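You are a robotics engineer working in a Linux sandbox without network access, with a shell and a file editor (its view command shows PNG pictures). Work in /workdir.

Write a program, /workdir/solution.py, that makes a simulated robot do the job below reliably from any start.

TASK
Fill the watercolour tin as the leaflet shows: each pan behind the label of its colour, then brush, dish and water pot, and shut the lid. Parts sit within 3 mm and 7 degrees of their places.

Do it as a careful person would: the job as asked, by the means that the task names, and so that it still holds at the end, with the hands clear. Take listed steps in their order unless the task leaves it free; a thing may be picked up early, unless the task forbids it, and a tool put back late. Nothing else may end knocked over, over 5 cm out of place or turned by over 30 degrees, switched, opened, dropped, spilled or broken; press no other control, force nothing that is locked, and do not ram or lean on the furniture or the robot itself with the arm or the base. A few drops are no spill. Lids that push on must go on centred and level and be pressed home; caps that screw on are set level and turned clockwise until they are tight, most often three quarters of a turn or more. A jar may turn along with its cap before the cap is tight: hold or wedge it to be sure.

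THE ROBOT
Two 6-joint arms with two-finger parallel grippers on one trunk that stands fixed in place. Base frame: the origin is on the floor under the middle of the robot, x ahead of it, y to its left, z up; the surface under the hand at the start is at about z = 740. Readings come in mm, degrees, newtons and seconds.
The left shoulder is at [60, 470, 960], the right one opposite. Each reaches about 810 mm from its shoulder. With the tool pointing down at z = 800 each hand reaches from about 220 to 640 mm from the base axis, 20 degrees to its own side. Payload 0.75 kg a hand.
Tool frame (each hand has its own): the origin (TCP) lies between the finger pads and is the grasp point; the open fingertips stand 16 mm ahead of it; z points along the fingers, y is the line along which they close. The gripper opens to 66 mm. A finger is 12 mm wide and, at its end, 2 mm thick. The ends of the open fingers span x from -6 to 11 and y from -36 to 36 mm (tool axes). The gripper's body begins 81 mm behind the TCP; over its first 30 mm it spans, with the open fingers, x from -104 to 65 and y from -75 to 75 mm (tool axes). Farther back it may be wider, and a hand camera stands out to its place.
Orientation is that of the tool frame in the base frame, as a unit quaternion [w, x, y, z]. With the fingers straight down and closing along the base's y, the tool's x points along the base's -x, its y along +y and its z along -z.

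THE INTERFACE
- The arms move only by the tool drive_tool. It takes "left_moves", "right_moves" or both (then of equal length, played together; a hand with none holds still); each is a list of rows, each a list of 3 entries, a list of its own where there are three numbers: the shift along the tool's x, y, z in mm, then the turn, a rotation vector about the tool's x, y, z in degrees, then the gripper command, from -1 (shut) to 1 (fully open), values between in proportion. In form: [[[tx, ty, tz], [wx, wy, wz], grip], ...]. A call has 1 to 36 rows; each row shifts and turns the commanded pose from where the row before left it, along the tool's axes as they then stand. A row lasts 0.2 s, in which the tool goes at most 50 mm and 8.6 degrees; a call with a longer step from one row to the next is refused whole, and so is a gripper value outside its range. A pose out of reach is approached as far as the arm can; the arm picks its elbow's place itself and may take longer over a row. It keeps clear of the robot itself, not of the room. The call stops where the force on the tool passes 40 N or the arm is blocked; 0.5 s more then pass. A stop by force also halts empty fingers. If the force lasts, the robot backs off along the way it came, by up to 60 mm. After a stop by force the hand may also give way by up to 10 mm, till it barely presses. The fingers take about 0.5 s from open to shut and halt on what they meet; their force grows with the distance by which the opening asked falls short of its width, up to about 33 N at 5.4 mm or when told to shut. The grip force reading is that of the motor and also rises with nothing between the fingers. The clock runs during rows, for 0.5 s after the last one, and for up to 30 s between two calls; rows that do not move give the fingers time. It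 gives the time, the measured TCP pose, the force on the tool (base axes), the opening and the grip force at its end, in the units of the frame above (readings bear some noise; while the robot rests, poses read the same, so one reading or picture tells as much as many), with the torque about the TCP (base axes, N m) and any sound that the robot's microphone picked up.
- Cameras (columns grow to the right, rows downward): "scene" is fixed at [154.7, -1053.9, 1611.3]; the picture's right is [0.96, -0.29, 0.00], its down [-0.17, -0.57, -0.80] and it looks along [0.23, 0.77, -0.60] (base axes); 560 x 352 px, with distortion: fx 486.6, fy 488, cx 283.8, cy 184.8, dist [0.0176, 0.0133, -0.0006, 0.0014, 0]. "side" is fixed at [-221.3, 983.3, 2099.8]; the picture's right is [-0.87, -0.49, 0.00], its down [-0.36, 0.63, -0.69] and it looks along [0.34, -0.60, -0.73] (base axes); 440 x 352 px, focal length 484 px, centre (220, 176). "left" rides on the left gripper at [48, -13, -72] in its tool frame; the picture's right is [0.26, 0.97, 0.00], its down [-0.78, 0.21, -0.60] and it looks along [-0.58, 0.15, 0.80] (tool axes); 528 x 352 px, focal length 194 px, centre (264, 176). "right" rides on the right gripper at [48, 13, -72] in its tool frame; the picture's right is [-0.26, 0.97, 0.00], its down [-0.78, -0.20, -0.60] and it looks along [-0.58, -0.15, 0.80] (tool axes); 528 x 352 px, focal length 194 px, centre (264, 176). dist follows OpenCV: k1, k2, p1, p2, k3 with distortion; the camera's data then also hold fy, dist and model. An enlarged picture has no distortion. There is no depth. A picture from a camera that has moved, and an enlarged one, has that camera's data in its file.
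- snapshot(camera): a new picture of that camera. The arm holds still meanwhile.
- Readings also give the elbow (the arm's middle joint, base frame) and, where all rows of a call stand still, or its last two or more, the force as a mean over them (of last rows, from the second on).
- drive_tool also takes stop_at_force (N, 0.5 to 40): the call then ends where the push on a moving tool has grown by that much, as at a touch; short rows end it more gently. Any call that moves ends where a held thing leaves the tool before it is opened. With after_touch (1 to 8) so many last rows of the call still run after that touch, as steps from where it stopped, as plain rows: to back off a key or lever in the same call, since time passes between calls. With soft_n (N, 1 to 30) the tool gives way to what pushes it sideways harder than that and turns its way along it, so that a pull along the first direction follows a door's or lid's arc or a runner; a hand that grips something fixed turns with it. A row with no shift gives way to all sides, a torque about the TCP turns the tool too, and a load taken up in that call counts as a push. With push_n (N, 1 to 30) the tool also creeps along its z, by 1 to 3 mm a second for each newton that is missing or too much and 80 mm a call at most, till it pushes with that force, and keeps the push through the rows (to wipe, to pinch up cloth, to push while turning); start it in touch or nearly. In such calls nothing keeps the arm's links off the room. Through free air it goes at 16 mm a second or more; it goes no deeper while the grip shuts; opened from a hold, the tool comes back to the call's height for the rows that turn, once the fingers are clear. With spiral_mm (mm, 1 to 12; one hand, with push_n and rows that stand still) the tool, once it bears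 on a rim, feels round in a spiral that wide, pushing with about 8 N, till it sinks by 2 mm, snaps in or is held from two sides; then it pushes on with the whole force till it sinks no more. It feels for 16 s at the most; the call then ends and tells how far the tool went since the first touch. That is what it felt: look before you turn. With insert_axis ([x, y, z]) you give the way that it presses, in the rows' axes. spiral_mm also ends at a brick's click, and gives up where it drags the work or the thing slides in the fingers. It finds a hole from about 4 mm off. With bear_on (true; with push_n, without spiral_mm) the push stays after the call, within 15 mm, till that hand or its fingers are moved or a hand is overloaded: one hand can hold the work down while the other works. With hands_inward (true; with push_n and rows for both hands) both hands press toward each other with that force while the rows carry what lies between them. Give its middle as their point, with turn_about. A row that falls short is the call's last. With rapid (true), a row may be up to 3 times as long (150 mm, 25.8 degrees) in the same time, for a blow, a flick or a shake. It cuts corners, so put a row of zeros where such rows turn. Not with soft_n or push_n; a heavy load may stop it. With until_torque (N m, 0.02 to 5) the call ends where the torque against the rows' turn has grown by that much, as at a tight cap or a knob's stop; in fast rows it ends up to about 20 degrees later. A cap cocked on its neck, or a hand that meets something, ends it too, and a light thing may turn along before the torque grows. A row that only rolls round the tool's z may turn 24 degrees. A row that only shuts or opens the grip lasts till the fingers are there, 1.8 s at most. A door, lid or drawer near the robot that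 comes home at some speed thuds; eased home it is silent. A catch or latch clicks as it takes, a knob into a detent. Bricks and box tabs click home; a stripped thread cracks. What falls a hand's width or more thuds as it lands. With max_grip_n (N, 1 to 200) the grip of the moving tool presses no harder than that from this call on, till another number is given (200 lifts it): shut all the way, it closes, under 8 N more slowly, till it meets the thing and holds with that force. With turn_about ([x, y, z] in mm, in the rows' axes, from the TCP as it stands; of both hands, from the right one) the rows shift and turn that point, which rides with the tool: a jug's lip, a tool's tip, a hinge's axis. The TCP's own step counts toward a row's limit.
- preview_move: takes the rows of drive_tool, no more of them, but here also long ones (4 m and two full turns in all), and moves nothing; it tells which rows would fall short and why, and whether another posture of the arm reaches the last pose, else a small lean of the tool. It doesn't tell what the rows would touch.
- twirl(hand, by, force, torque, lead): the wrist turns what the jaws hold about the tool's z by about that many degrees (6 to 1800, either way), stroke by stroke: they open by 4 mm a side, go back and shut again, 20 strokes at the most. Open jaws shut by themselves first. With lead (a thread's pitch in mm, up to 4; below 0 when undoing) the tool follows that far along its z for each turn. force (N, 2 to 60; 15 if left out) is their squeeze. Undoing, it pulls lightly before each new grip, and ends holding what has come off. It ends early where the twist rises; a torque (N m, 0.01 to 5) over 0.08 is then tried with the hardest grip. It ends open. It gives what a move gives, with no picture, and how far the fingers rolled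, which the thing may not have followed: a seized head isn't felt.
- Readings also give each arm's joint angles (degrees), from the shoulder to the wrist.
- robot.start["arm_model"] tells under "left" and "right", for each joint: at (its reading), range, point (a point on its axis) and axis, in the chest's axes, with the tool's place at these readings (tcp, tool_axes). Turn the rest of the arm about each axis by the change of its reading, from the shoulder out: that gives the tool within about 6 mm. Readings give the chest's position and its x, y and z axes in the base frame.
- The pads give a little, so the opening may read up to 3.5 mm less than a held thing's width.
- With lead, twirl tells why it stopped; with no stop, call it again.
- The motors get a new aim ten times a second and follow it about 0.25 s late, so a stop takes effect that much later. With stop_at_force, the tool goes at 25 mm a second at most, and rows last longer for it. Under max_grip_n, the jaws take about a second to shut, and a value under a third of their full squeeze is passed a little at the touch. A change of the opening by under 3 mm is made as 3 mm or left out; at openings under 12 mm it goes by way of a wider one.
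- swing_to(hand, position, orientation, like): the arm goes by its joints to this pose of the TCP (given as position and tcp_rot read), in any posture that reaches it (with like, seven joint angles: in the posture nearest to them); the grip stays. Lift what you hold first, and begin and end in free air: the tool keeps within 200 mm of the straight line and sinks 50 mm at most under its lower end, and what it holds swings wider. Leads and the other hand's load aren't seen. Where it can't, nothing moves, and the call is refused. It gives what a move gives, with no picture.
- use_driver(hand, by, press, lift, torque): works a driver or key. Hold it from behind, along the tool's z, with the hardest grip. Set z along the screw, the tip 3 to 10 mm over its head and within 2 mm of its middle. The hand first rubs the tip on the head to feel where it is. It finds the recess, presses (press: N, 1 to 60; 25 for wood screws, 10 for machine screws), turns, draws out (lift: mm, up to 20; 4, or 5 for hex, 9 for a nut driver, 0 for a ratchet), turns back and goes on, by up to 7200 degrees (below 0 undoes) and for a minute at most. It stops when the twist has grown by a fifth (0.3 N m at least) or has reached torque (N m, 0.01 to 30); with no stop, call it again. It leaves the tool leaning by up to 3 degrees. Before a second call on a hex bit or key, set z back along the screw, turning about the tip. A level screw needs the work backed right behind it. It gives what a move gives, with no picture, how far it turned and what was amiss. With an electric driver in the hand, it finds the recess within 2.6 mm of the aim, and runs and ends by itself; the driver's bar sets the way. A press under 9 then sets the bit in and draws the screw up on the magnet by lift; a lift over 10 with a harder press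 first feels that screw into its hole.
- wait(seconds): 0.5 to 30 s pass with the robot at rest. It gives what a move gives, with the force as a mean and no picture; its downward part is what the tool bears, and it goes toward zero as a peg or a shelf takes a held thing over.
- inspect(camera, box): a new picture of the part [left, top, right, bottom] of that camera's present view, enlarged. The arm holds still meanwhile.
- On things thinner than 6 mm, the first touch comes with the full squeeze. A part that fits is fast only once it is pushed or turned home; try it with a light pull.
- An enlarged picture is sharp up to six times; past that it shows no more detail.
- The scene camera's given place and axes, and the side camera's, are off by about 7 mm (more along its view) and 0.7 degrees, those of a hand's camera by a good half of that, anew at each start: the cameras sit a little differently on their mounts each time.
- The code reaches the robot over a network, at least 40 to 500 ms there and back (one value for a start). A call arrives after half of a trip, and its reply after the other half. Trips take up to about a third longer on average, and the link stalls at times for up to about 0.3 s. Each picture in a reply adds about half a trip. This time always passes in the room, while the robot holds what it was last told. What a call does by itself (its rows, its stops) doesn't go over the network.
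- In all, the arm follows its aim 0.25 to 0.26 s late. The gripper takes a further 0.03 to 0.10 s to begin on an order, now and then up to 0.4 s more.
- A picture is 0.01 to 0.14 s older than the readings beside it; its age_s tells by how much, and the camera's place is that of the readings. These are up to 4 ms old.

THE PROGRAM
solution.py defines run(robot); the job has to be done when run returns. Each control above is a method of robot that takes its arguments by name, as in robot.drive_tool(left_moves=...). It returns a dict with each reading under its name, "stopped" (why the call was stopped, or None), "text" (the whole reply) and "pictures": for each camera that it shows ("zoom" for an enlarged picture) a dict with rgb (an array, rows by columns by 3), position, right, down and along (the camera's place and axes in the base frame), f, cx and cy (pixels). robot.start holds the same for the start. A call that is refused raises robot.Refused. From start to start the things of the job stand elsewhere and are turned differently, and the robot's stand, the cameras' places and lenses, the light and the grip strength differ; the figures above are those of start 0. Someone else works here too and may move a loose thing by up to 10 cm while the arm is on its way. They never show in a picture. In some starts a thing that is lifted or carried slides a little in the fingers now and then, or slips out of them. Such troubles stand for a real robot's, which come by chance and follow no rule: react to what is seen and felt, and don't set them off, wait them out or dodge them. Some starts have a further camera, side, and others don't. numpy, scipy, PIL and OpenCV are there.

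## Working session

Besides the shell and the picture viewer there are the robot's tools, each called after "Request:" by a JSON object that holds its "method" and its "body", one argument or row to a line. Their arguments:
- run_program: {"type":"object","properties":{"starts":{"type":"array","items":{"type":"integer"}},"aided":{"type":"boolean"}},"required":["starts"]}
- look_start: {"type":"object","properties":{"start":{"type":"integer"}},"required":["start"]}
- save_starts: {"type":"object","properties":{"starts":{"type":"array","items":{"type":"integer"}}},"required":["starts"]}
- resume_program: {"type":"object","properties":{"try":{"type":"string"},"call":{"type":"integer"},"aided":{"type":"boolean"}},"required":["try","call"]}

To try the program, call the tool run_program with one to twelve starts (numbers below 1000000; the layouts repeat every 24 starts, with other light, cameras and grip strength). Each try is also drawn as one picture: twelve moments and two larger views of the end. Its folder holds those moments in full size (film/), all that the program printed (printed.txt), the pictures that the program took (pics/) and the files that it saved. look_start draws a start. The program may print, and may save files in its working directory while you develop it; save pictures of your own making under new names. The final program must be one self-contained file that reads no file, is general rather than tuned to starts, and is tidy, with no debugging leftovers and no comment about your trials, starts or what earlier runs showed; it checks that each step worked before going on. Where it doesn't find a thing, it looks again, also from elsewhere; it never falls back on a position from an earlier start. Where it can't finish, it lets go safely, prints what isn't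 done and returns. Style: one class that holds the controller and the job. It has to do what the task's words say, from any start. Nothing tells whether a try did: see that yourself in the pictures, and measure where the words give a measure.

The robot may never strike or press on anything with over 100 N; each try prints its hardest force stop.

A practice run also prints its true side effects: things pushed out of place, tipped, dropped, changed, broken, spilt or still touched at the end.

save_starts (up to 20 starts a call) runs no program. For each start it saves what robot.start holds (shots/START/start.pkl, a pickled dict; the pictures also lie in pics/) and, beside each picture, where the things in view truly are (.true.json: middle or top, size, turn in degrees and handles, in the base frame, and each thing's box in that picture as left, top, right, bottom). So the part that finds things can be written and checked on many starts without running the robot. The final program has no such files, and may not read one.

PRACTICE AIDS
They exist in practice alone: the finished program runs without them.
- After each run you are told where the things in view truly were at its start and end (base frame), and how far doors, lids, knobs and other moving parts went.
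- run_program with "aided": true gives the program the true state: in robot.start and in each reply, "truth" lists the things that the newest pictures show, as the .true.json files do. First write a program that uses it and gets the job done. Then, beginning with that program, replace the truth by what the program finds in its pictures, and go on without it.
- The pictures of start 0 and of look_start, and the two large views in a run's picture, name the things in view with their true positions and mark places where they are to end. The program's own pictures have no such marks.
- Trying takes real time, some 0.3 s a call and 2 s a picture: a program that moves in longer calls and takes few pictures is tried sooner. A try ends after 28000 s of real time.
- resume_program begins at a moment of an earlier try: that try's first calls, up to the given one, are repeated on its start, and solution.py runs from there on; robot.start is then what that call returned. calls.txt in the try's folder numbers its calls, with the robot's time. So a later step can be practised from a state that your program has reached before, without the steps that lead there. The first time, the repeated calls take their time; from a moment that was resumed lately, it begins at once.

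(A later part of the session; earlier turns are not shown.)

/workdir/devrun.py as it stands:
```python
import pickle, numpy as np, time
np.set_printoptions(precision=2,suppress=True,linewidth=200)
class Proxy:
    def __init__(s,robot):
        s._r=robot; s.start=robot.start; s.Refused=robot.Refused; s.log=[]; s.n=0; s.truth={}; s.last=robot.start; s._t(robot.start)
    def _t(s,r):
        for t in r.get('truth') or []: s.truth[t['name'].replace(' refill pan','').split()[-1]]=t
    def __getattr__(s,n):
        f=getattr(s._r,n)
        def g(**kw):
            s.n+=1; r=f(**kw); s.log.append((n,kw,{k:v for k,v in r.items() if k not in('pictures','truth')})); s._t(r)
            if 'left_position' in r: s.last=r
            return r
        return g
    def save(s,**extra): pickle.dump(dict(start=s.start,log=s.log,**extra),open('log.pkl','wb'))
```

```bash
cd /workdir; cat dev/exp_flip.py; cat dev/stub.py; cat devbase.py
```

```text
import sys; sys.path.insert(0,'/workdir')
from devbase import *
import job
class D(Dev):
    limit=9000
    def find(s,part):
        super().find(part); s.say('FOUND',part.name,part.pose[:3,3].round(),round(yaw_of(part.pose)),tr(s.robot,part.name))
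    def set_down(s,arm,place):
        p=arm.part; super().set_down(arm,place); s.look(arm); s.say('SETDOWN',p.name,p.pose[:3,3].round(),round(yaw_of(p.pose)),tr(s.robot,p.name),s.robot.truth.get(p.name,{}).get('yaw'))
def overturn(j,part):
    """practice only: turns a pan face down with the same two tipping steps"""
    side=SimpleNamespace(**dict(vars(PAN_ON_SIDE),becomes=UPTURNED_PAN,edges=lambda eye: carry_edges(frame([0,7,-14],turn([-90,0,0])),UPTURNED_PAN.edges(eye))))
    KINDS['S2']=side
    first=SimpleNamespace(**dict(vars(UPTURNED_PAN),becomes=side,edges=PAN.edges,grip=PAN.grip)); KINDS['F']=first
    part.kind=first
    for _ in range(2): j.fetch(part); j.deliver(j.arm)
    j.lose(part,part.pose); part.tries=1
def exp(j,P):
    for arm in j.arms: j.anchor(arm)
    j.persist('prep',j.prepare,lambda:j.ready,3)
    for part in [j.parts[k] for k in (0,2,4,7,9)]:
        j.tag=part.name; j.say('OVERTURN',part.name)
        try: overturn(j,part)
        except Trouble as e: j.say('OVERTURN FAILED',e); j.back_off(); j.lose(part,frame(part.last) if part.last is not None else part.pose)
        ok=j.persist(part.name,lambda:j.install(part),lambda:part.seated,9)
        j.say('RESULT',part.name,ok,part.tries,tr(P,part.name))
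        if j.arm.part: j.persist('x',lambda:j.put_back(j.arm),lambda:not j.arm.part,2)
        if not ok: break
def run(robot):
    job.print=lambda *a:None
    main(robot,exp,D)
import sys; sys.path.insert(0,'/workdir')
from devbase import *
def run(robot): main(robot)
from job import *
from devrun import *
import traceback,sys,time,copy,glob
def rel(A,B): D=inv(A)@B; return f'{D[:3,3].round(1)} {turn_of(D).round(1)}'
def tr(P,n):
    if n not in P.truth or 'tin' not in P.truth: return ''
    t=P.truth[n]; tin=P.truth['tin']; T=level(tin['centre'][:2]+[0],tin['yaw'])
    return f"TRUE {t['centre']} tilt {t['tilt']} off {(carry(inv(T),t['centre'])[:2]-SLOTS[n]).round(1)} dyaw {(t['yaw']-tin['yaw']+45)%90-45} tin {tin['centre'][:2]} {tin['yaw']}"
class Dev(Job):
    def __init__(s,robot):
        s.moves=[]; s.views=[]; s.tag=''; s.f=open('trace.txt','w'); super().__init__(robot)
    def say(s,*a): print(f'[{s.robot.n} v{len(s.views)-1} {s.robot.last.get("clock",0):.0f}s]',*a,file=s.f,flush=True)
    steps=None
    def ease(s,arm,g,*a,**k):
        q=arm.joints.copy(); e=super().ease(arm,g,*a,**k); s.moves.append((arm.name,q,arm.joints.copy(),g,e,arm.lag.copy(),sys._getframe(1).f_code.co_name))
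        f=s.robot.last[arm.name+'_contact_force']; t=s.robot.last['text']; snd=' '.join(l for l in t.split('\n') if 'click' in l or 'thud' in l or 'sound' in l)
        if s.steps is not None: s.steps.append(f'({e[0]:.1f} {e[1]:.1f} {e[2]:.1f}|{f[2]:.0f}{snd})')
        else: s.say('  ease',sys._getframe(1).f_code.co_name,f'z{g[2,3]:.1f}',e.round(1),f,snd)
        return e
    def look(s,arm,*a,**k):
        v=super().look(arm,*a,**k); v.arm=arm.name; v.truth=dict(s.robot.truth); v.tag=s.tag+' '+sys._getframe(1+(sys._getframe(1).f_code.co_name=='look_at')).f_code.co_name; v.call=s.robot.n; v.fits=[]; v.calls=[]; s.views.append(v); return v
    def fit(s,view,image,guess,start,edges,*a):
        r=super().fit(view,image,guess,start,edges,*a); s.lastfit=r
        if hasattr(view,'fits'): view.fits.append((r[0],edges))
        return r
    def search(s,*a): r=super().search(*a); s.lastscore=r[1]; return r
    def match(s,view,kind,guess,spread,pivot=None,*a):
        r=super().match(view,kind,guess,spread,pivot,*a); p,h,sh=s.lastfit
        view.calls.append(('part',[n for n,x in KINDS.items() if x is kind][0],guess,spread,pivot,r))
        s.say('  part',sys._getframe(2).f_code.co_name,h,round(sh,2),round(float(s.lastscore),2),rel(guess,r[0]),f'z{r[0][2,3]:.1f}'); return r
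    def lower(s,arm,g,c,l):
        s.steps=[]; h=super().lower(arm,g,c,l); s.say('  lower',round(h,1),'last',round(l,1),' '.join(s.steps)); s.steps=None; return h
    def see_tin(s,view,*a,**k):
        g=s.tin; r=super().see_tin(view,*a,**k); p,h,sh=s.lastfit
        view.calls.append(('tin',[(x.seated,x.rest) for x in s.parts],g,a,k,r))
        s.say('  tin',sys._getframe(1).f_code.co_name,'OK' if r is not None else 'FAIL',h,round(sh,2),round(float(s.lastscore),2),rel(g,r) if r is not None else '',f'z{p[2,3]:.1f} tilt{tilt_of(p):.1f}'); return r
    def calibrate_eye(s,arm): r=super().calibrate_eye(arm); s.say('eye',arm.name,r[0],r[1][:3,3].round(1)); return r
    def calibrate(s,arm): s.tag='cal'; super().calibrate(arm); s.say('offsets',arm.offset.round(1),arm.white); s.tag='scan'
    def scan(s,*a):
        super().scan(*a); s.say('scan',' '.join(f'{p.name}:{p.pose[0,3]:.0f},{p.pose[1,3]:.0f},{yaw_of(p.pose):.0f}/{s.misfit(p.colour,p):.0f}' for p in s.parts if p.pose is not None and not p.seated))
    def plan(s,part,spots):
        t=time.time(); r=super().plan(part,spots); s.say(' plan',len(spots),round(r[0],1),r[1] and (r[1].name,round(tilt_of(r[2])),round(yaw_of(r[2]))),r[3],f'{time.time()-t:.1f}s'); return r
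    limit=2200
    def scan_at(s,*a):
        if s.robot.last.get('clock',0)>s.limit: raise SystemError('too long')
        return super().scan_at(*a)
    def install(s,part): s.tag=part.name; s.say('INSTALL',part.name); s.checkpoint(); super().install(part)
    def raise_lid(s): s.tag='lid'; s.say('RAISE'); super().raise_lid()
    def press_lid(s): s.tag='lid'; s.say('PRESS'); super().press_lid(); s.say('PRESSED',s.pressed)
    def close_lid(s): s.tag='lid'; s.say('CLOSE'); s.checkpoint(); super().close_lid()
    def review(s): s.tag='review'; s.say('REVIEW'); s.checkpoint(); super().review()
    def prepare(s): super().prepare(); s.say('BASE',[rel(np.eye(4),inv(s.tin)@a.base@s.tin) for a in s.arms])
    def see_face(s,view):
        t=time.time(); r=super().see_face(view); s.say('  face',r is not None,s.lastfit[1:],f'{time.time()-t:.1f}s'); return r
    def survey_tin(s,arm):
        r=super().survey_tin(arm); T=s.robot.truth
        s.say('SURVEY',arm.name,s.tin[:3,3].round(1),round(yaw_of(s.tin),1),'lid',round(s.lid_angle,1),'TRUE',*((T['tin']['centre'],T['tin']['yaw'],T.get('lid',{}).get('now')) if 'tin' in T else ())); return r
    points=None
    def checkpoint(s):
        if s.points is None: s.points={}
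        strip=lambda o,*k:{a:copy.deepcopy(b) for a,b in vars(o).items() if a not in k}
        s.points[s.robot.n]=dict(parts=[strip(p,'kind') for p in s.parts],arms=[dict(strip(a,'part'),part=a.part and a.part.name) for a in s.arms],arm=s.arm.name,
            job={k:getattr(s,k) for k in ('tin','surveyed','mat','lid_angle','shut','ready','full','pressed')})
    def restore(s,c):
        for p,d in zip(s.parts,c['parts']): vars(p).update(d)
        for a,d in zip(s.arms,c['arms']): vars(a).update(d); a.part=a.part and [p for p in s.parts if p.name==a.part][0]
        vars(s).update(c['job']); s.arm=[a for a in s.arms if a.name==c['arm']][0]
    def slide(s,part): s.say('SLIDE'); super().slide(part)
    def see_seat(s,view,part):
        r=super().see_seat(view,part); view.calls.append(('seat',part.name,s.tin,r)); s.say('  seat',part.name,s.lastfit[1],round(s.lastfit[2],2),f'margin {r[1]:.3f}',r[0] is not None and rel(s.tin@part.slot,r[0])); return r
    def verify(s,part,arm=None):
        super().verify(part,arm); s.say(' HOME' if part.seated else ' NOT HOME',part.name,part.rest is not None and rel(part.slot,part.rest),tr(s.robot,part.name))
    def let_go(s,arm):
        n=s.robot.n; z=s.hand(arm)[2,3]; h=inv(s.tin@arm.part.slot)@s.hand(arm)@arm.hold; t=tilt_of(s.hand(arm)); super().let_go(arm); s.say('  LETGO calls',s.robot.n-n,'rose',round(s.hand(arm)[2,3]-z,1),'at',h[:3,3].round(1),f'tilt {t:.0f}')
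    def back_off(s): s.say('TROUBLE',sys.exc_info()[1],s.arm.opening); super().back_off()
KINDS=dict(PAN=PAN,UP=UPTURNED_PAN,SIDE=PAN_ON_SIDE,DISH=DISH,POT=POT,BRUSH=BRUSH,PALE_PAN=PALE_PAN)
def main(robot,exp=lambda j,P:j.run(),cls=Dev,resume=None):
    P=Proxy(robot); t=time.time()
    if resume:
        P.old=pickle.load(open(f'/workdir/runs/{resume[0]}/log.pkl','rb')); P.start=P.old['start']; P.n=resume[1]
    j=cls(P)
    if resume and resume[1] in (P.old.get('points') or {}): j.restore(P.old['points'][resume[1]])
    try: exp(j,P)
    except Exception: traceback.print_exc(file=sys.stdout)
    for a in j.arms: a.part=None
    P.save(moves=j.moves,views=j.views,arms=j.arms,points=j.points)
    print(f'real {time.time()-t:.0f}s cpu {time.process_time():.0f}s')
_print=print
def quiet():
    import job; seen={}
    def p(*a):
        k=' '.join(map(str,a)); seen[k]=seen.get(k,0)+1
        if seen[k]<=2: _print(k)
    job.print=p
quiet()
class Dropper(Dev):
    """practice only: lets a carried part go at a random moment"""
    rate=.3; only=None; seed=0
    def __init__(s,robot):
        super().__init__(robot); s.rng=np.random.default_rng(int(abs(robot.start['left_position'][0])*10+abs(robot.start['right_position'][1])*100+np.sum(robot.start['pictures']['scene']['rgb'][0]))+s.seed); s.when=None; s.dropped={}
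    def fetch(s,part):
        n=s.dropped.get(part.name,0)
        s.when=None if n or s.rng.random()>(s.only or {}).get(part.name,s.rate) else int(s.rng.choice([0,1,2],p=[.25,.6,.15]))
        super().fetch(part)
    def move(s,arm,*g,**k):
        s.armed=False
        if arm.part and s.when is not None:
            s.armed=s.when==0; s.when=s.when-1 if s.when else None
        super().move(arm,*g,**k)
    armed=False
    def drive(s,arm,commands,rest=0):
        if not(s.armed and arm.part): return super().drive(arm,commands,rest)
        s.armed=False; s.dropped[arm.part.name]=1; k=int(s.rng.integers(1,len(commands)-1)); w=s.width(arm.part.kind,arm.hold)
        f=s.robot.drive_tool
        def g(**kw):
            rows=kw[arm.name+'_moves']
            rows=rows[:k+3]
            for r in rows[k:k+2]: r[2]=(w+5)/33-1
            kw[arm.name+'_moves']=rows+[[[0,0,0],[0,0,0],-1.]]*3
            del s.robot.drive_tool
            return dict(f(**kw),stopped='the held thing left the tool')
        s.robot.drive_tool=g
        s.say('DROP',arm.part.name,k,len(commands),(inv(s.tin)@commands[k])[:3,3].round())
        super().drive(arm,commands,rest)
    def find(s,part):
        super().find(part); s.say('FOUND',part.name,part.pose[:3,3].round(),round(yaw_of(part.pose)),tr(s.robot,part.name))
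```

```bash
cd /workdir; sed -n 1,480p job.py
```

```text
"""Fills the watercolour tin with its ten pans, brush, dish and water pot, and shuts the lid.

Poses are 4 x 4 matrices in mm and degrees. A hand's frame lies between its fingertips, a part's in the middle
of its top, and the tin's in the middle of its insert, with x along the rows and y toward the hinge.
An edge model is an array of rows: a point, the edge's direction there, and the direction to its brighter side.
"""
from itertools import product
from types import SimpleNamespace

import cv2
import numpy as np
from numpy.linalg import inv, norm
from scipy.optimize import least_squares, linear_sum_assignment
from scipy.spatial.transform import Rotation


def turn(vector):
    return Rotation.from_rotvec(np.radians(vector)).as_matrix()


def turn_of(matrix):
    return np.degrees(Rotation.from_matrix(matrix[:3, :3]).as_rotvec())


def frame(place=(0, 0, 0), rotation=None):
    pose = np.eye(4)
    pose[:3, 3] = place
    if rotation is not None:
        pose[:3, :3] = rotation
    return pose


def frames(vectors):
    """Poses from rows of three turns and three shifts."""
    poses = np.tile(np.eye(4), (len(vectors), 1, 1))
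    poses[:, :3, :3], poses[:, :3, 3] = turn(vectors[:, :3]), vectors[:, 3:]
    return poses


def level(place, yaw):
    return frame(place, turn([0, 0, yaw]))


def yaw_of(pose):
    return np.degrees(np.arctan2(pose[1, 0], pose[0, 0]))


def tilt_of(pose):
    return np.degrees(np.arccos(min(abs(pose[2, 2]), 1)))


def raised(pose, height):
    return frame([0, 0, height]) @ pose


def carry(pose, points):
    return np.asarray(points, float) @ pose[:3, :3].T + pose[:3, 3]


def carry_edges(pose, edges):
    return np.hstack([carry(pose, edges[:, :3]), edges[:, 3:6] @ pose[:3, :3].T, edges[:, 6:] @ pose[:3, :3].T])


def gap(a, b):
    return norm(a[:3, 3] - b[:3, 3]), norm(turn_of(inv(a) @ b))


def blend(a, b, share):
    return frame(a[:3, 3] + share * (b[:3, 3] - a[:3, 3]), a[:3, :3] @ turn(share * turn_of(inv(a) @ b)))


def between(a, b, step, angle=8.):
    count = int(max(np.array(gap(a, b)) / [step, angle])) + 1
    return [blend(a, b, (k + 1) / count) for k in range(count)]


def pointing_down(yaw, lean=0, roll=0):
    """A hand's rotation; it leans toward the side of its camera and rolls toward a finger."""
    return turn([0, 0, yaw]) @ turn([roll, 0, 0]) @ np.diag([-1., 1, -1]) @ turn([0, -lean, 0])


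def lattice(xs, ys, zs):
    return np.array(list(product(xs, ys, zs)), float)


def corners(length, width, height):
    return lattice((-length / 2, length / 2), (-width / 2, width / 2), (0, -height))


def distance_to_box(points, pose, size):
    beyond = np.abs(carry(inv(pose), points) + [0, 0, size[2] / 2]) - np.array(size) / 2
    return (norm(beyond.clip(0), axis=1) + beyond.max(1).clip(None, 0)).min()


def line(a, b, bright, count, margin=.1):
    a, b = np.array(a, float), np.array(b, float)
    points = a + np.linspace(margin, 1 - margin, count)[:, None] * (b - a)
    return np.hstack([points, np.tile(np.r_[(b - a) / norm(b - a), bright], (count, 1))])


def rectangle(x, y, length, width, out, counts=(10, 6), margin=.12):
    a, b = length / 2, width / 2
    return np.vstack([edge for s in (-1, 1) for edge in (
        line([x - a, y + s * b, 0], [x + a, y + s * b, 0], [0, s * out, 0], counts[0], margin),
        line([x + s * a, y - b, 0], [x + s * a, y + b, 0], [s * out, 0, 0], counts[1], 1.4 * margin))])


def circle(x, y, radius, count=36):
    a = np.arange(count) * 2 * np.pi / count
    c, s, zero = np.cos(a), np.sin(a), 0 * a
    return np.c_[x + radius * c, y + radius * s, zero, -s, c, zero, c, s, zero]


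def wall_edges(eye):
    edges = rectangle(0, 0, 258.6, 154.6, -1, (50, 40), .03)
    slant = ((eye - edges[:, :3]) * edges[:, 6:]).sum(1) / eye[2]
    edges[slant < 0, 2] = 3.7
    return edges[slant < 1]


def pot_edges(eye):
    edges = circle(0, 0, 16, 96)
    edges[edges[:, 6:8] @ eye[:2] > 16, 2] = -5
    return edges


def brush_edges(eye):
    """The outline of the barrel, which shows a pixel too small, and the two ends of the ferrule."""
    around = np.arctan2(eye[1], eye[2] + 6)
    edges = []
    for s in (-1, 1):
        out = np.array([0, s * np.cos(around), -s * np.sin(around)])
        edges.append(line(6 * out + [-60, 0, -6], 6 * out + [36, 0, -6], out, 40, .06))
    for x, radius, bright, count in ((-60.5, 5.2, -1, 20), (35.8, 5.1, 1, 14), (46.4, 2.85, -1, 30)):
        a = around + np.linspace(-.9, .9, count) + np.pi * (eye[0] < x < 0)
        c, s, zero = np.cos(a), np.sin(a), 0 * a
        edges.append(np.c_[zero + x, radius * s, radius * c - 6, zero, c, -s, zero + bright, zero, zero])
    edges = np.vstack(edges)
    edges[:100, :3] -= edges[:100, 6:] * norm(edges[:100, :3] - eye, axis=1)[:, None] / 310
    return edges


def face_edges(eye):
    """The balloons on the lid and its outline, in the frame of its hinge, without the front with the catch."""
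    edges = [carry_edges(frame([x, y, FACE]), circle(0, 0, 14, 16) * [1, 1.15, 1, 1, 1, 1, -1, -1, 1])
             for x, y in BALLOONS]
    for height, out in ((FACE, 1), (2, -1)):
        ring = carry_edges(frame([0, -79.5, height]), rectangle(0, 0, 260.4, 156.6, 1, (30, 30), .05))
        sight, ring[:, 8] = eye - ring[:, :3], out
        outline = ((sight * ring[:, 6:])[:, :2].sum(1) > 0) != (sight[:, 2] * out > 0)
        edges.append(ring[outline & (ring[:, 7] >= 0)])
    return np.vstack(edges)


def sample(image, pixels):
    flat = (pixels.reshape(-1, 2) - .5).astype('f4')
    padded = np.concatenate([flat, np.zeros((4096 - len(flat) % 4096, 2), 'f4')]).reshape(-1, 4096, 2)
    values = cv2.remap(image, padded, None, cv2.INTER_LINEAR, borderValue=(np.nan,) * 4)
    return values.reshape((-1,) + image.shape[2:])[:len(flat)].reshape(pixels.shape[:-1] + image.shape[2:])


def chroma(rgb):
    log = np.log(np.asarray(rgb, 'f4') + 15)
    return np.stack([log[..., 0] - log[..., 1], log[..., 2] - (log[..., 0] + log[..., 1]) / 2], -1)


def colour_misfit(seen, paint, gloss=1):
    """How badly a paint explains a seen colour, allowing for shade and for bluish glare."""
    light, glare = np.meshgrid(np.geomspace(.2, 3, 40), np.linspace(0, gloss, 50) ** 2.5)
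    shown = 255 * (light[..., None] * (np.array(paint) / 255) ** 2.2 + glare[..., None] * [.88, 1, 1.13]) ** (1 / 2.2)
    return (norm(shown - seen, axis=2) + 18 * glare + 8 * np.abs(np.log(light))).min()


def tipped(width, height, angle):
    """The pose of a box that is tipped over a long edge, in its frame when level."""
    middle = (width * np.sin(np.radians(angle)) + height * np.cos(np.radians(angle))) / 2
    return frame([0, 0, middle - height], turn([angle, 0, 0])) @ frame([0, 0, height / 2])


TABLE, BOARD, INSERT, TRAVEL, OVER_LID = 740., 749., 750.3, 790., 940.
REACH, RESERVE = 585., 6.
TIPS = frame([3.9, 0, 14.4])
JOINTS = [0, 1, 3, 4, 5, 6]
FINGER = np.array([[x, y, -z] for z, y, back, front in (
    (-1.6, 0, -5, 5), (-1.6, 2, -5, 5), (7, 5, -7, 6), (14, 8, -10, 8), (25, 13, -15, 10), (45, 23, -24, 14))
    for x in (back, 0, front)], float)
FINGER_BLOCKS = (((5, 0, 0), (-5, 0, 0), (5, 2, 0), (14, 23, -45), (14, 0, -45), (-24, 3, -50), (-24, 30, -50)),
                 [*lattice((-120, 6), (10, 58), (-52, -70)), (6, 18, -40), (6, 56, -40)])
BODY = np.vstack([lattice((-32, 0, 32), range(-75, 76, 15), (-95, -125)),
                  lattice(range(-104, -32, 15), range(-40, 41, 20), (-95, -125)),
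                  lattice((35, 50, 65), range(-30, 31, 15), (-80, -110))])

COLOURS = dict(blue=(31, 62, 152), teal=(16, 130, 126), green=(52, 130, 46), brown=(82, 49, 28), white=(190, 192, 192),
               yellow=(178, 152, 10), orange=(184, 81, 14), red=(148, 29, 33), pink=(177, 88, 126),
               purple=(89, 47, 131))
WELLS = {name: ((i % 5 - 2) * 50.9, (-1.8, -46.8)[i // 5]) for i, name in enumerate(COLOURS)}
SLOTS = dict(WELLS, brush=(-60.1, 51.8), dish=(42.1, 51.8), pot=(99.2, 51.8))
TIN_EDGES = np.vstack([rectangle(x, y, 48.2, 29.2, 1) for x, y in WELLS.values()]
                      + [rectangle(x, y - 22.57, 45.7, 10.87, 1, (10, 2), .2)
                         for name, (x, y) in WELLS.items() if name != 'white']
                      + [rectangle(*SLOTS['brush'], 122.6, 12.9, 1, (20, 3), .15),
                         rectangle(*SLOTS['dish'], 45.2, 35.3, 1, margin=.2), circle(*SLOTS['pot'], 16.5)])
TIN_PAINT = np.array(
    [[x + dx, y - 22.57 + dy, 0, *COLOURS[name]] for name, (x, y) in WELLS.items()
     for dx in (-19, -14, 14, 19) for dy in (-3, 3)]
    + [[x + dx, y + dy, 0, 200, 200, 200] for x, y in WELLS.values()
       for dx, dy in ((-14, -15.5), (14, -15.5), (25.4, -22.5), (25.4, 0))]
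    + [[x, y, 0, 200, 200, 200] for x in range(-120, 121, 20) for y in (20, 30, 72)], float)
TIN_WALLS = ([(frame([0, y, 3.7]), (264, 3, 14)) for y in (-78, 78)]
             + [(frame([x, 0, 3.7]), (3, 159, 14)) for x in (-130.5, 130.5)])
HINGE, FACE = (0, 79, 3.7), 16
LID_OPEN, LID_RAISED, LID_SIZE = 135, 66, (264, 166, 17.5)
BALLOONS = {(-73.4, -48.2): (200, 62, 72), (-36.7, -56): (230, 115, 65), (0, -48.2): (215, 185, 50),
            (36.7, -56): (50, 145, 150), (73.4, -48.2): (215, 105, 155)}
LID_PAINT = np.array(
    [[x + dx, y + dy, FACE, *paint] for (x, y), paint in BALLOONS.items() for dx in (-5, 5) for dy in (-7, 7)]
    + [[x, y, FACE, 75, 65, 72] for x in range(-110, 111, 44) for y in (-135, -100, -17)])
FORKS = ((105, 60, 8), (80, 60, 8), (105, 48, 8), (105, 60, -10), (105, 48, -10), (80, 60, 20), (60, 60, 20),
         (60, 60, 28), (105, 40, -20))
RIM = rectangle(0, 0, 47.35, 28.2, -1, (20, 12)), rectangle(0, 0, 44.9, 25.75, 1, (20, 12))
HALF_TURNS = [level((0, 0, 0), yaw) for yaw in (0, 180)]
QUARTER_TURNS = [level((0, 0, 0), yaw) for yaw in (0, 180, 90, 270)]
ALL_TURNS = [level((0, 0, 0), yaw) for yaw in range(0, 360, 30)]
SLANTS = [side @ frame(rotation=turn([0, 18, 0])) @ inv(side) for side in QUARTER_TURNS]
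ROLLS = [frame([0, 0, -6], turn([roll, 0, 0])) @ frame([0, 0, 6]) for roll in (0, 10, -10, 20, -20, 30, -30)]

# top: usual height when loose; seat: height of the top over the insert when home; grip: where the fingertips go;
# sides: the ways it can be taken; alike: the turns it can be put down with; patch: where its colour shows;
# becomes: for a pan that does not lie upright, how it lies once it has been tipped over.
PAN = SimpleNamespace(
    size=(47, 28, 14), top=BOARD + 12, seat=7.7, grip=(0, 0, -7.5), alike=HALF_TURNS, period=180, becomes=None,
    sides=QUARTER_TURNS + [frame([x, 0, 0]) @ side for x in (-10, 10) for side in HALF_TURNS],
    free=np.ones(6), edges=lambda eye: np.vstack(RIM), tone=lambda rgb: rgb.min(2),
    patch=lattice(range(-16, 17, 4), (-8, 0, 8), (-1,)))
PALE_PAN = SimpleNamespace(**dict(vars(PAN), edges=lambda eye: RIM[0]))
PAN_ON_SIDE = SimpleNamespace(**dict(
    vars(PAN), size=(47, 14, 28), grip=(0, 0, -15), sides=QUARTER_TURNS[2:], becomes=PAN,
    alike=[half @ tipped(14, 28, 60) for half in HALF_TURNS],
    edges=lambda eye: carry_edges(frame([0, 7, -14], turn([-90, 0, 0])), np.vstack(RIM))))
UPTURNED_PAN = SimpleNamespace(**dict(
    vars(PAN), grip=(0, 0, -9.5), sides=QUARTER_TURNS[2:], becomes=PAN_ON_SIDE,
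    alike=[half @ tipped(28, 14, 78) @ other for half, other in product(HALF_TURNS, HALF_TURNS)],
    edges=lambda eye: rectangle(0, 0, 44.5, 25.5, -1, (28, 18))))
DISH = SimpleNamespace(
    size=(44, 34.4, 15), top=BOARD + 13, seat=7, grip=(0, 0, -7.5), sides=QUARTER_TURNS, alike=HALF_TURNS,
    period=180, becomes=None, free=np.ones(6), edges=lambda eye: rectangle(0, 0, 44.3, 34.5, -1, (28, 20), .15),
    tone=lambda rgb: (rgb @ [-.7, 0, 1] + 60).clip(0), patch=lattice(range(-18, 19, 4), (-13, 0, 13), (0,)))
POT = SimpleNamespace(
    size=(32, 32, 19), top=BOARD + 17, seat=12.2, grip=(0, 0, -8), sides=ALL_TURNS, alike=ALL_TURNS, period=1,
    becomes=None, free=np.array([1, 1, 0, 1, 1, 1]), edges=pot_edges, tone=lambda rgb: rgb.max(2),
    patch=lattice(range(-9, 10, 3), (-9, 0, 9), (0,)))
BRUSH = SimpleNamespace(
    size=(120, 12, 12), top=BOARD + 16, seat=8.7, grip=(-4, 0, -8), alike=ROLLS, period=360, edges=brush_edges,
    sides=[roll @ level([-7, 0, 0], yaw) for roll in ROLLS[:5] for yaw in (0, 180)],
    becomes=None, free=np.array([0, 1, 1, 1, 1, 1]), tone=lambda rgb: 150 * (rgb[..., 1] + 8.) / (rgb[..., 0] + 8.),
    patch=lattice(range(-50, 31, 8), (-2, 0, 2), (-1,)))
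REVERSED = level([-24.6, 0, 0], 180)
# In the leaflet's order: the back row, the front row, then the rest.
PARTS = ([(name, PAN, paint) for name, paint in COLOURS.items()]
         + [('brush', BRUSH, (100, 42, 48)), ('dish', DISH, (76, 105, 125)), ('pot', POT, (62, 66, 70))])


class Trouble(Exception):
    """A step did not work out."""


class Job:
    def __init__(self, robot):
        self.robot = robot
        self.random = np.random.default_rng(0)
        self.arms = [self.make_arm(name, side) for name, side in (('left', 1), ('right', -1))]
        self.arm = self.arms[1]
        self.tin = level([450, -30, INSERT], -90)
        self.surveyed = self.mat = None
        self.lid_angle = LID_OPEN
        self.ready = self.full = self.pressed = self.shut = False
        self.parts = [SimpleNamespace(name=name, kind=kind, paint=paint, slot=frame([*SLOTS[name], kind.seat]),
                                      pose=None, colour=paint, last=None, rest=None, misses=[], blocked=[],
                                      seated=False, astray=False, in_tin=False, relays=0, tries=0)
                      for name, kind, paint in PARTS]

    # Kinematics

    def make_arm(self, name, side):
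        start = self.robot.start
        model, chest = start['arm_model'][name], np.array(start['chest position'])
        axes = np.array(model['axis'])[JOINTS]
        arm = SimpleNamespace(
            name=name, side=side, axes=axes / norm(axes, axis=1)[:, None],
            points=np.array(model['point'])[JOINTS] + chest, zero=np.array(model['at'])[JOINTS],
            limits=np.array(model['range'])[JOINTS],
            home=frame(model['tcp'] + chest, Rotation.from_matrix(np.array(model['tool_axes']).T).as_matrix()),
            base=np.eye(4), offset=np.zeros(6), white=np.full(3, 200.), grip=1., part=None, hold=None, parked=False,
            lag=np.array([[.1, 1., .85, .12, .2, .2], [-.1, -.3, -.15, -.12, -.2, -.2]]))
        self.read(arm, start)
        picture = start['pictures'][name]
        axes = Rotation.from_matrix(np.c_[picture['right'], picture['down'], picture['along']]).as_matrix()
        arm.eye = inv(arm.tool @ TIPS) @ frame(picture['position'], axes)
        return arm

    @staticmethod
    def forward(arm, joints):
        pose, columns = np.eye(4), []
        for axis, point, spin in zip(arm.axes, arm.points, turn(arm.axes * (joints - arm.zero)[:, None])):
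            columns.append((pose[:3, :3] @ axis, carry(pose, point)))
            pose = pose @ frame(point - spin @ point, spin)
        pose = pose @ arm.home
        axes, points = np.array(columns).transpose(1, 0, 2)
        return pose, np.vstack([np.radians(np.cross(axes, pose[:3, 3] - points)).T, axes.T])

    def inverse(self, arm, tool, joints):
        for _ in range(40):
            pose, jacobian = self.forward(arm, joints)
            error = np.r_[tool[:3, 3] - pose[:3, 3], turn_of(tool @ inv(pose))]
            if norm(error) < .003:
                return joints
            step = np.linalg.solve(jacobian.T @ jacobian + 1e-3 * np.eye(6), jacobian.T @ error)
            joints = joints + step * min(1, 20 / np.abs(step).max())
        raise Trouble('a pose is out of reach')

    def hand(self, arm, joints=None):
        """Where the fingertips truly are at these joint readings."""
        return arm.base @ self.forward(arm, (arm.joints if joints is None else joints) + arm.offset)[0] @ TIPS

    def joints_for(self, arm, hand, near=None):
        if near is None:
            towards = hand[:3, 3] - arm.points[1]
            waist = -arm.side * np.degrees(np.arctan2(towards[1], towards[0]))
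            near = np.array([waist, 25, 70, 0, 75, (arm.side * yaw_of(hand) + waist) % 360 - 180])
        return self.inverse(arm, inv(arm.base) @ hand @ inv(TIPS), near + arm.offset) - arm.offset

    @staticmethod
    def wrist(arm, hand):
        """From the shoulder to the wrist."""
        return carry(hand, [0, 0, -200] - TIPS[:3, 3]) - carry(arm.base, arm.points[1])

    def reaches(self, arm, hand, limit=REACH, margin=10):
        if not 260 < norm(self.wrist(arm, hand)) < limit:
            return False
        try:
            joints = self.joints_for(arm, hand)
        except Trouble:
            return False
        return joints[4] > 12 and min((joints - arm.limits[:, 0]).min(), (arm.limits[:, 1] - joints).min()) > margin

    def within_reach(self, arm, hand):
        wrist = self.wrist(arm, hand)
        share = np.sqrt(max((REACH + 8) ** 2 - wrist[2] ** 2, 0)) / norm(wrist[:2])
        return frame([*(wrist[:2] * min(share - 1, 0)), 0]) @ hand

    # Moving

    def read(self, arm, reply):
        arm.tool = frame(reply[arm.name + '_position'],
                         Rotation.from_quat(np.roll(reply[arm.name + '_tcp_rot'], -1)).as_matrix())
        arm.joints = self.inverse(arm, arm.tool, np.array(reply[arm.name + '_joint angles'])[JOINTS])
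        arm.opening = reply[arm.name + '_opening']

    def anchor(self, arm):
        """Sets the commanded pose, which is not reported, to a known one."""
        quaternion = np.roll(Rotation.from_matrix(arm.tool[:3, :3]).as_quat(), 1)
        arm.command = arm.tool
        try:
            self.read(arm, self.robot.swing_to(hand=arm.name, position=arm.tool[:3, 3].tolist(),
                                               orientation=quaternion.tolist(),
                                               like=np.insert(arm.joints, 2, 0).tolist()))
        except self.robot.Refused:
            self.read(arm, self.robot.wait(seconds=.5))

    def drive(self, arm, commands, rest=0):
        rows = []
        for command in commands:
            for pose in between(arm.command, command, 49, 8.5):
                step = inv(arm.command) @ pose
                rows.append([step[:3, 3].round(1).tolist(), turn_of(step).round(2).tolist(), arm.grip])
                arm.command = arm.command @ frame(rows[-1][0], turn(rows[-1][1]))
        rows += [[[0, 0, 0], [0, 0, 0], arm.grip]] * rest
        for first in range(0, len(rows), 36):
            reply = self.robot.drive_tool(**{arm.name + '_moves': rows[first:first + 36]})
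            self.read(arm, reply)
            if reply['stopped']:
                raise Trouble('the %s arm was stopped: %s' % (arm.name, reply['stopped']))

    def aim(self, arm, joints, way):
        """The command that brings the joints there against sag and friction, moving each the given way."""
        wrist = self.wrist(arm, self.hand(arm, joints))
        backward, forward = arm.lag + np.outer([.0029, .0013], [0, norm(wrist[:2]), 0, 0, 0, 0])
        return self.forward(arm, joints - (backward + forward) / 2 - way * (forward - backward) / 2)[0]

    def move(self, arm, *goals, step=35.):
        pose, joints, commands = self.hand(arm), arm.joints, []
        for goal in goals:
            for pose in between(pose, goal, step):
                wanted = self.joints_for(arm, pose, joints)
                way, joints = np.clip((wanted - joints) / .2, -1, 1), wanted
                commands.append(self.aim(arm, joints, way))
        self.drive(arm, commands + [commands[-1], self.aim(arm, joints, 0)])
        if gap(self.hand(arm), pose)[0] > 25:
            raise Trouble('the %s arm did not arrive' % arm.name)

    def ease(self, arm, goal, learn=.3, brief=False):
        """A short, exact move that ends slowly, or a brief one that keeps up its push. Returns its miss."""
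        joints = self.joints_for(arm, goal, arm.joints)
        way = np.clip((joints - arm.joints) / .04, -1, 1)
        start, end = arm.command, self.aim(arm, joints, way)
        count = 7 + int(gap(start, end)[0] / 15)
        shares = 1 - (1 - np.arange(1, count + 2).clip(0, count) / count) ** 2.5
        self.drive(arm, between(start, end, 6) if brief else
                   [blend(start, end, share) for share in shares] + [self.aim(arm, joints, 0)])
        moved = np.flatnonzero(np.abs(way) == 1)
        arm.lag[(way[moved] > 0).astype(int), moved] += learn * (arm.joints - joints)[moved].clip(-.6, .6)
        return (self.hand(arm) - goal)[:3, 3]

    def lower(self, arm, goal, clear, last):
        """Steers the hand down to a last height over a pose, or till it meets something, which it cannot above clear.
        Returns the height left."""
        for _ in range(3):
            aim = height = (self.hand(arm) - goal)[2, 3]
            while height > last + .8 and height - aim < 4:
                aim = min(aim, height) - min(height - last, 2.5)
                height = aim + self.ease(arm, raised(goal, aim), .35 * (aim > clear), brief=True)[2]
            if height > last - 1:
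                break
            self.ease(arm, raised(goal, last + .5))
        self.drive(arm, [self.aim(arm, arm.joints, 0)])
        return height

    def set_opening(self, arm, opening, rest=3):
        arm.grip = float(np.clip(opening / 33 - 1, -1, 1))
        self.drive(arm, [], rest)

    def hinge(self, angle):
        return self.tin @ frame(HINGE, turn([-angle, 0, 0]))

    def lid(self, angle):
        """The middle of the lid's outer face."""
        return self.hinge(angle) @ frame([0, -LID_SIZE[1] / 2, LID_SIZE[2]])

    @staticmethod
    def hull(hand, opening):
        finger = FINGER + [0, opening / 2, 0]
        return carry(hand, np.vstack([finger, finger * [1, -1, 1], BODY]))

    def travel(self, arm, goal):
        """Goes to a pose as low as the open lid allows, so that a part that slips has not far to fall."""
        self.engage(arm)
        start = self.hand(arm)
        spin = self.hand(arm, (arm.joints + self.joints_for(arm, goal)) / 2)[:3, :3]
        routes = []
        for height, detour in ((0, 0), (0, 60), (50, 0), (50, 60), (110, 0), (150, 60)):
            first, last = (raised(pose, max(TRAVEL + height - pose[2, 3], 0)) for pose in (start, goal))
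            middle = frame((first + last)[:3, 3] / 2 - detour * self.tin[:3, 1], spin)
            route = [self.within_reach(arm, pose) for pose in (first, middle, last)] + [goal]
            room = min(self.room_by_lid(arm, pose) for a, b in zip(route[:2], route[1:]) for pose in between(a, b, 15))
            routes.append((min(room, 25, self.room_by_lid(arm, goal) - 1), -len(routes), route))
        self.move(arm, *max(routes)[2])

    def room_by_lid(self, arm, hand):
        points = self.hull(hand, arm.opening)
        if arm.part:
            points = np.vstack([points, carry(hand @ arm.hold, corners(*arm.part.kind.size))])
        return distance_to_box(points, self.lid(self.lid_angle), LID_SIZE)

    def engage(self, arm):
        for other in self.arms:
            if other is not arm and not other.parked:
                self.park(other)
        self.arm, arm.parked = arm, False

    def park(self, arm):
        self.arm = arm
        start, goal = self.hand(arm), frame([330, 450 * arm.side, 960], pointing_down(0))
        first = self.within_reach(arm, raised(start, max(900 - start[2, 3], 0)))
        spin = self.hand(arm, (arm.joints + self.joints_for(arm, goal)) / 2)[:3, :3]
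        self.move(arm, first, self.within_reach(arm, frame((first + goal)[:3, 3] / 2, spin)), goal)
        arm.parked = True

    def nearest_arm(self, place):
        return min(self.arms, key=lambda arm: norm(place - arm.points[1]))
```

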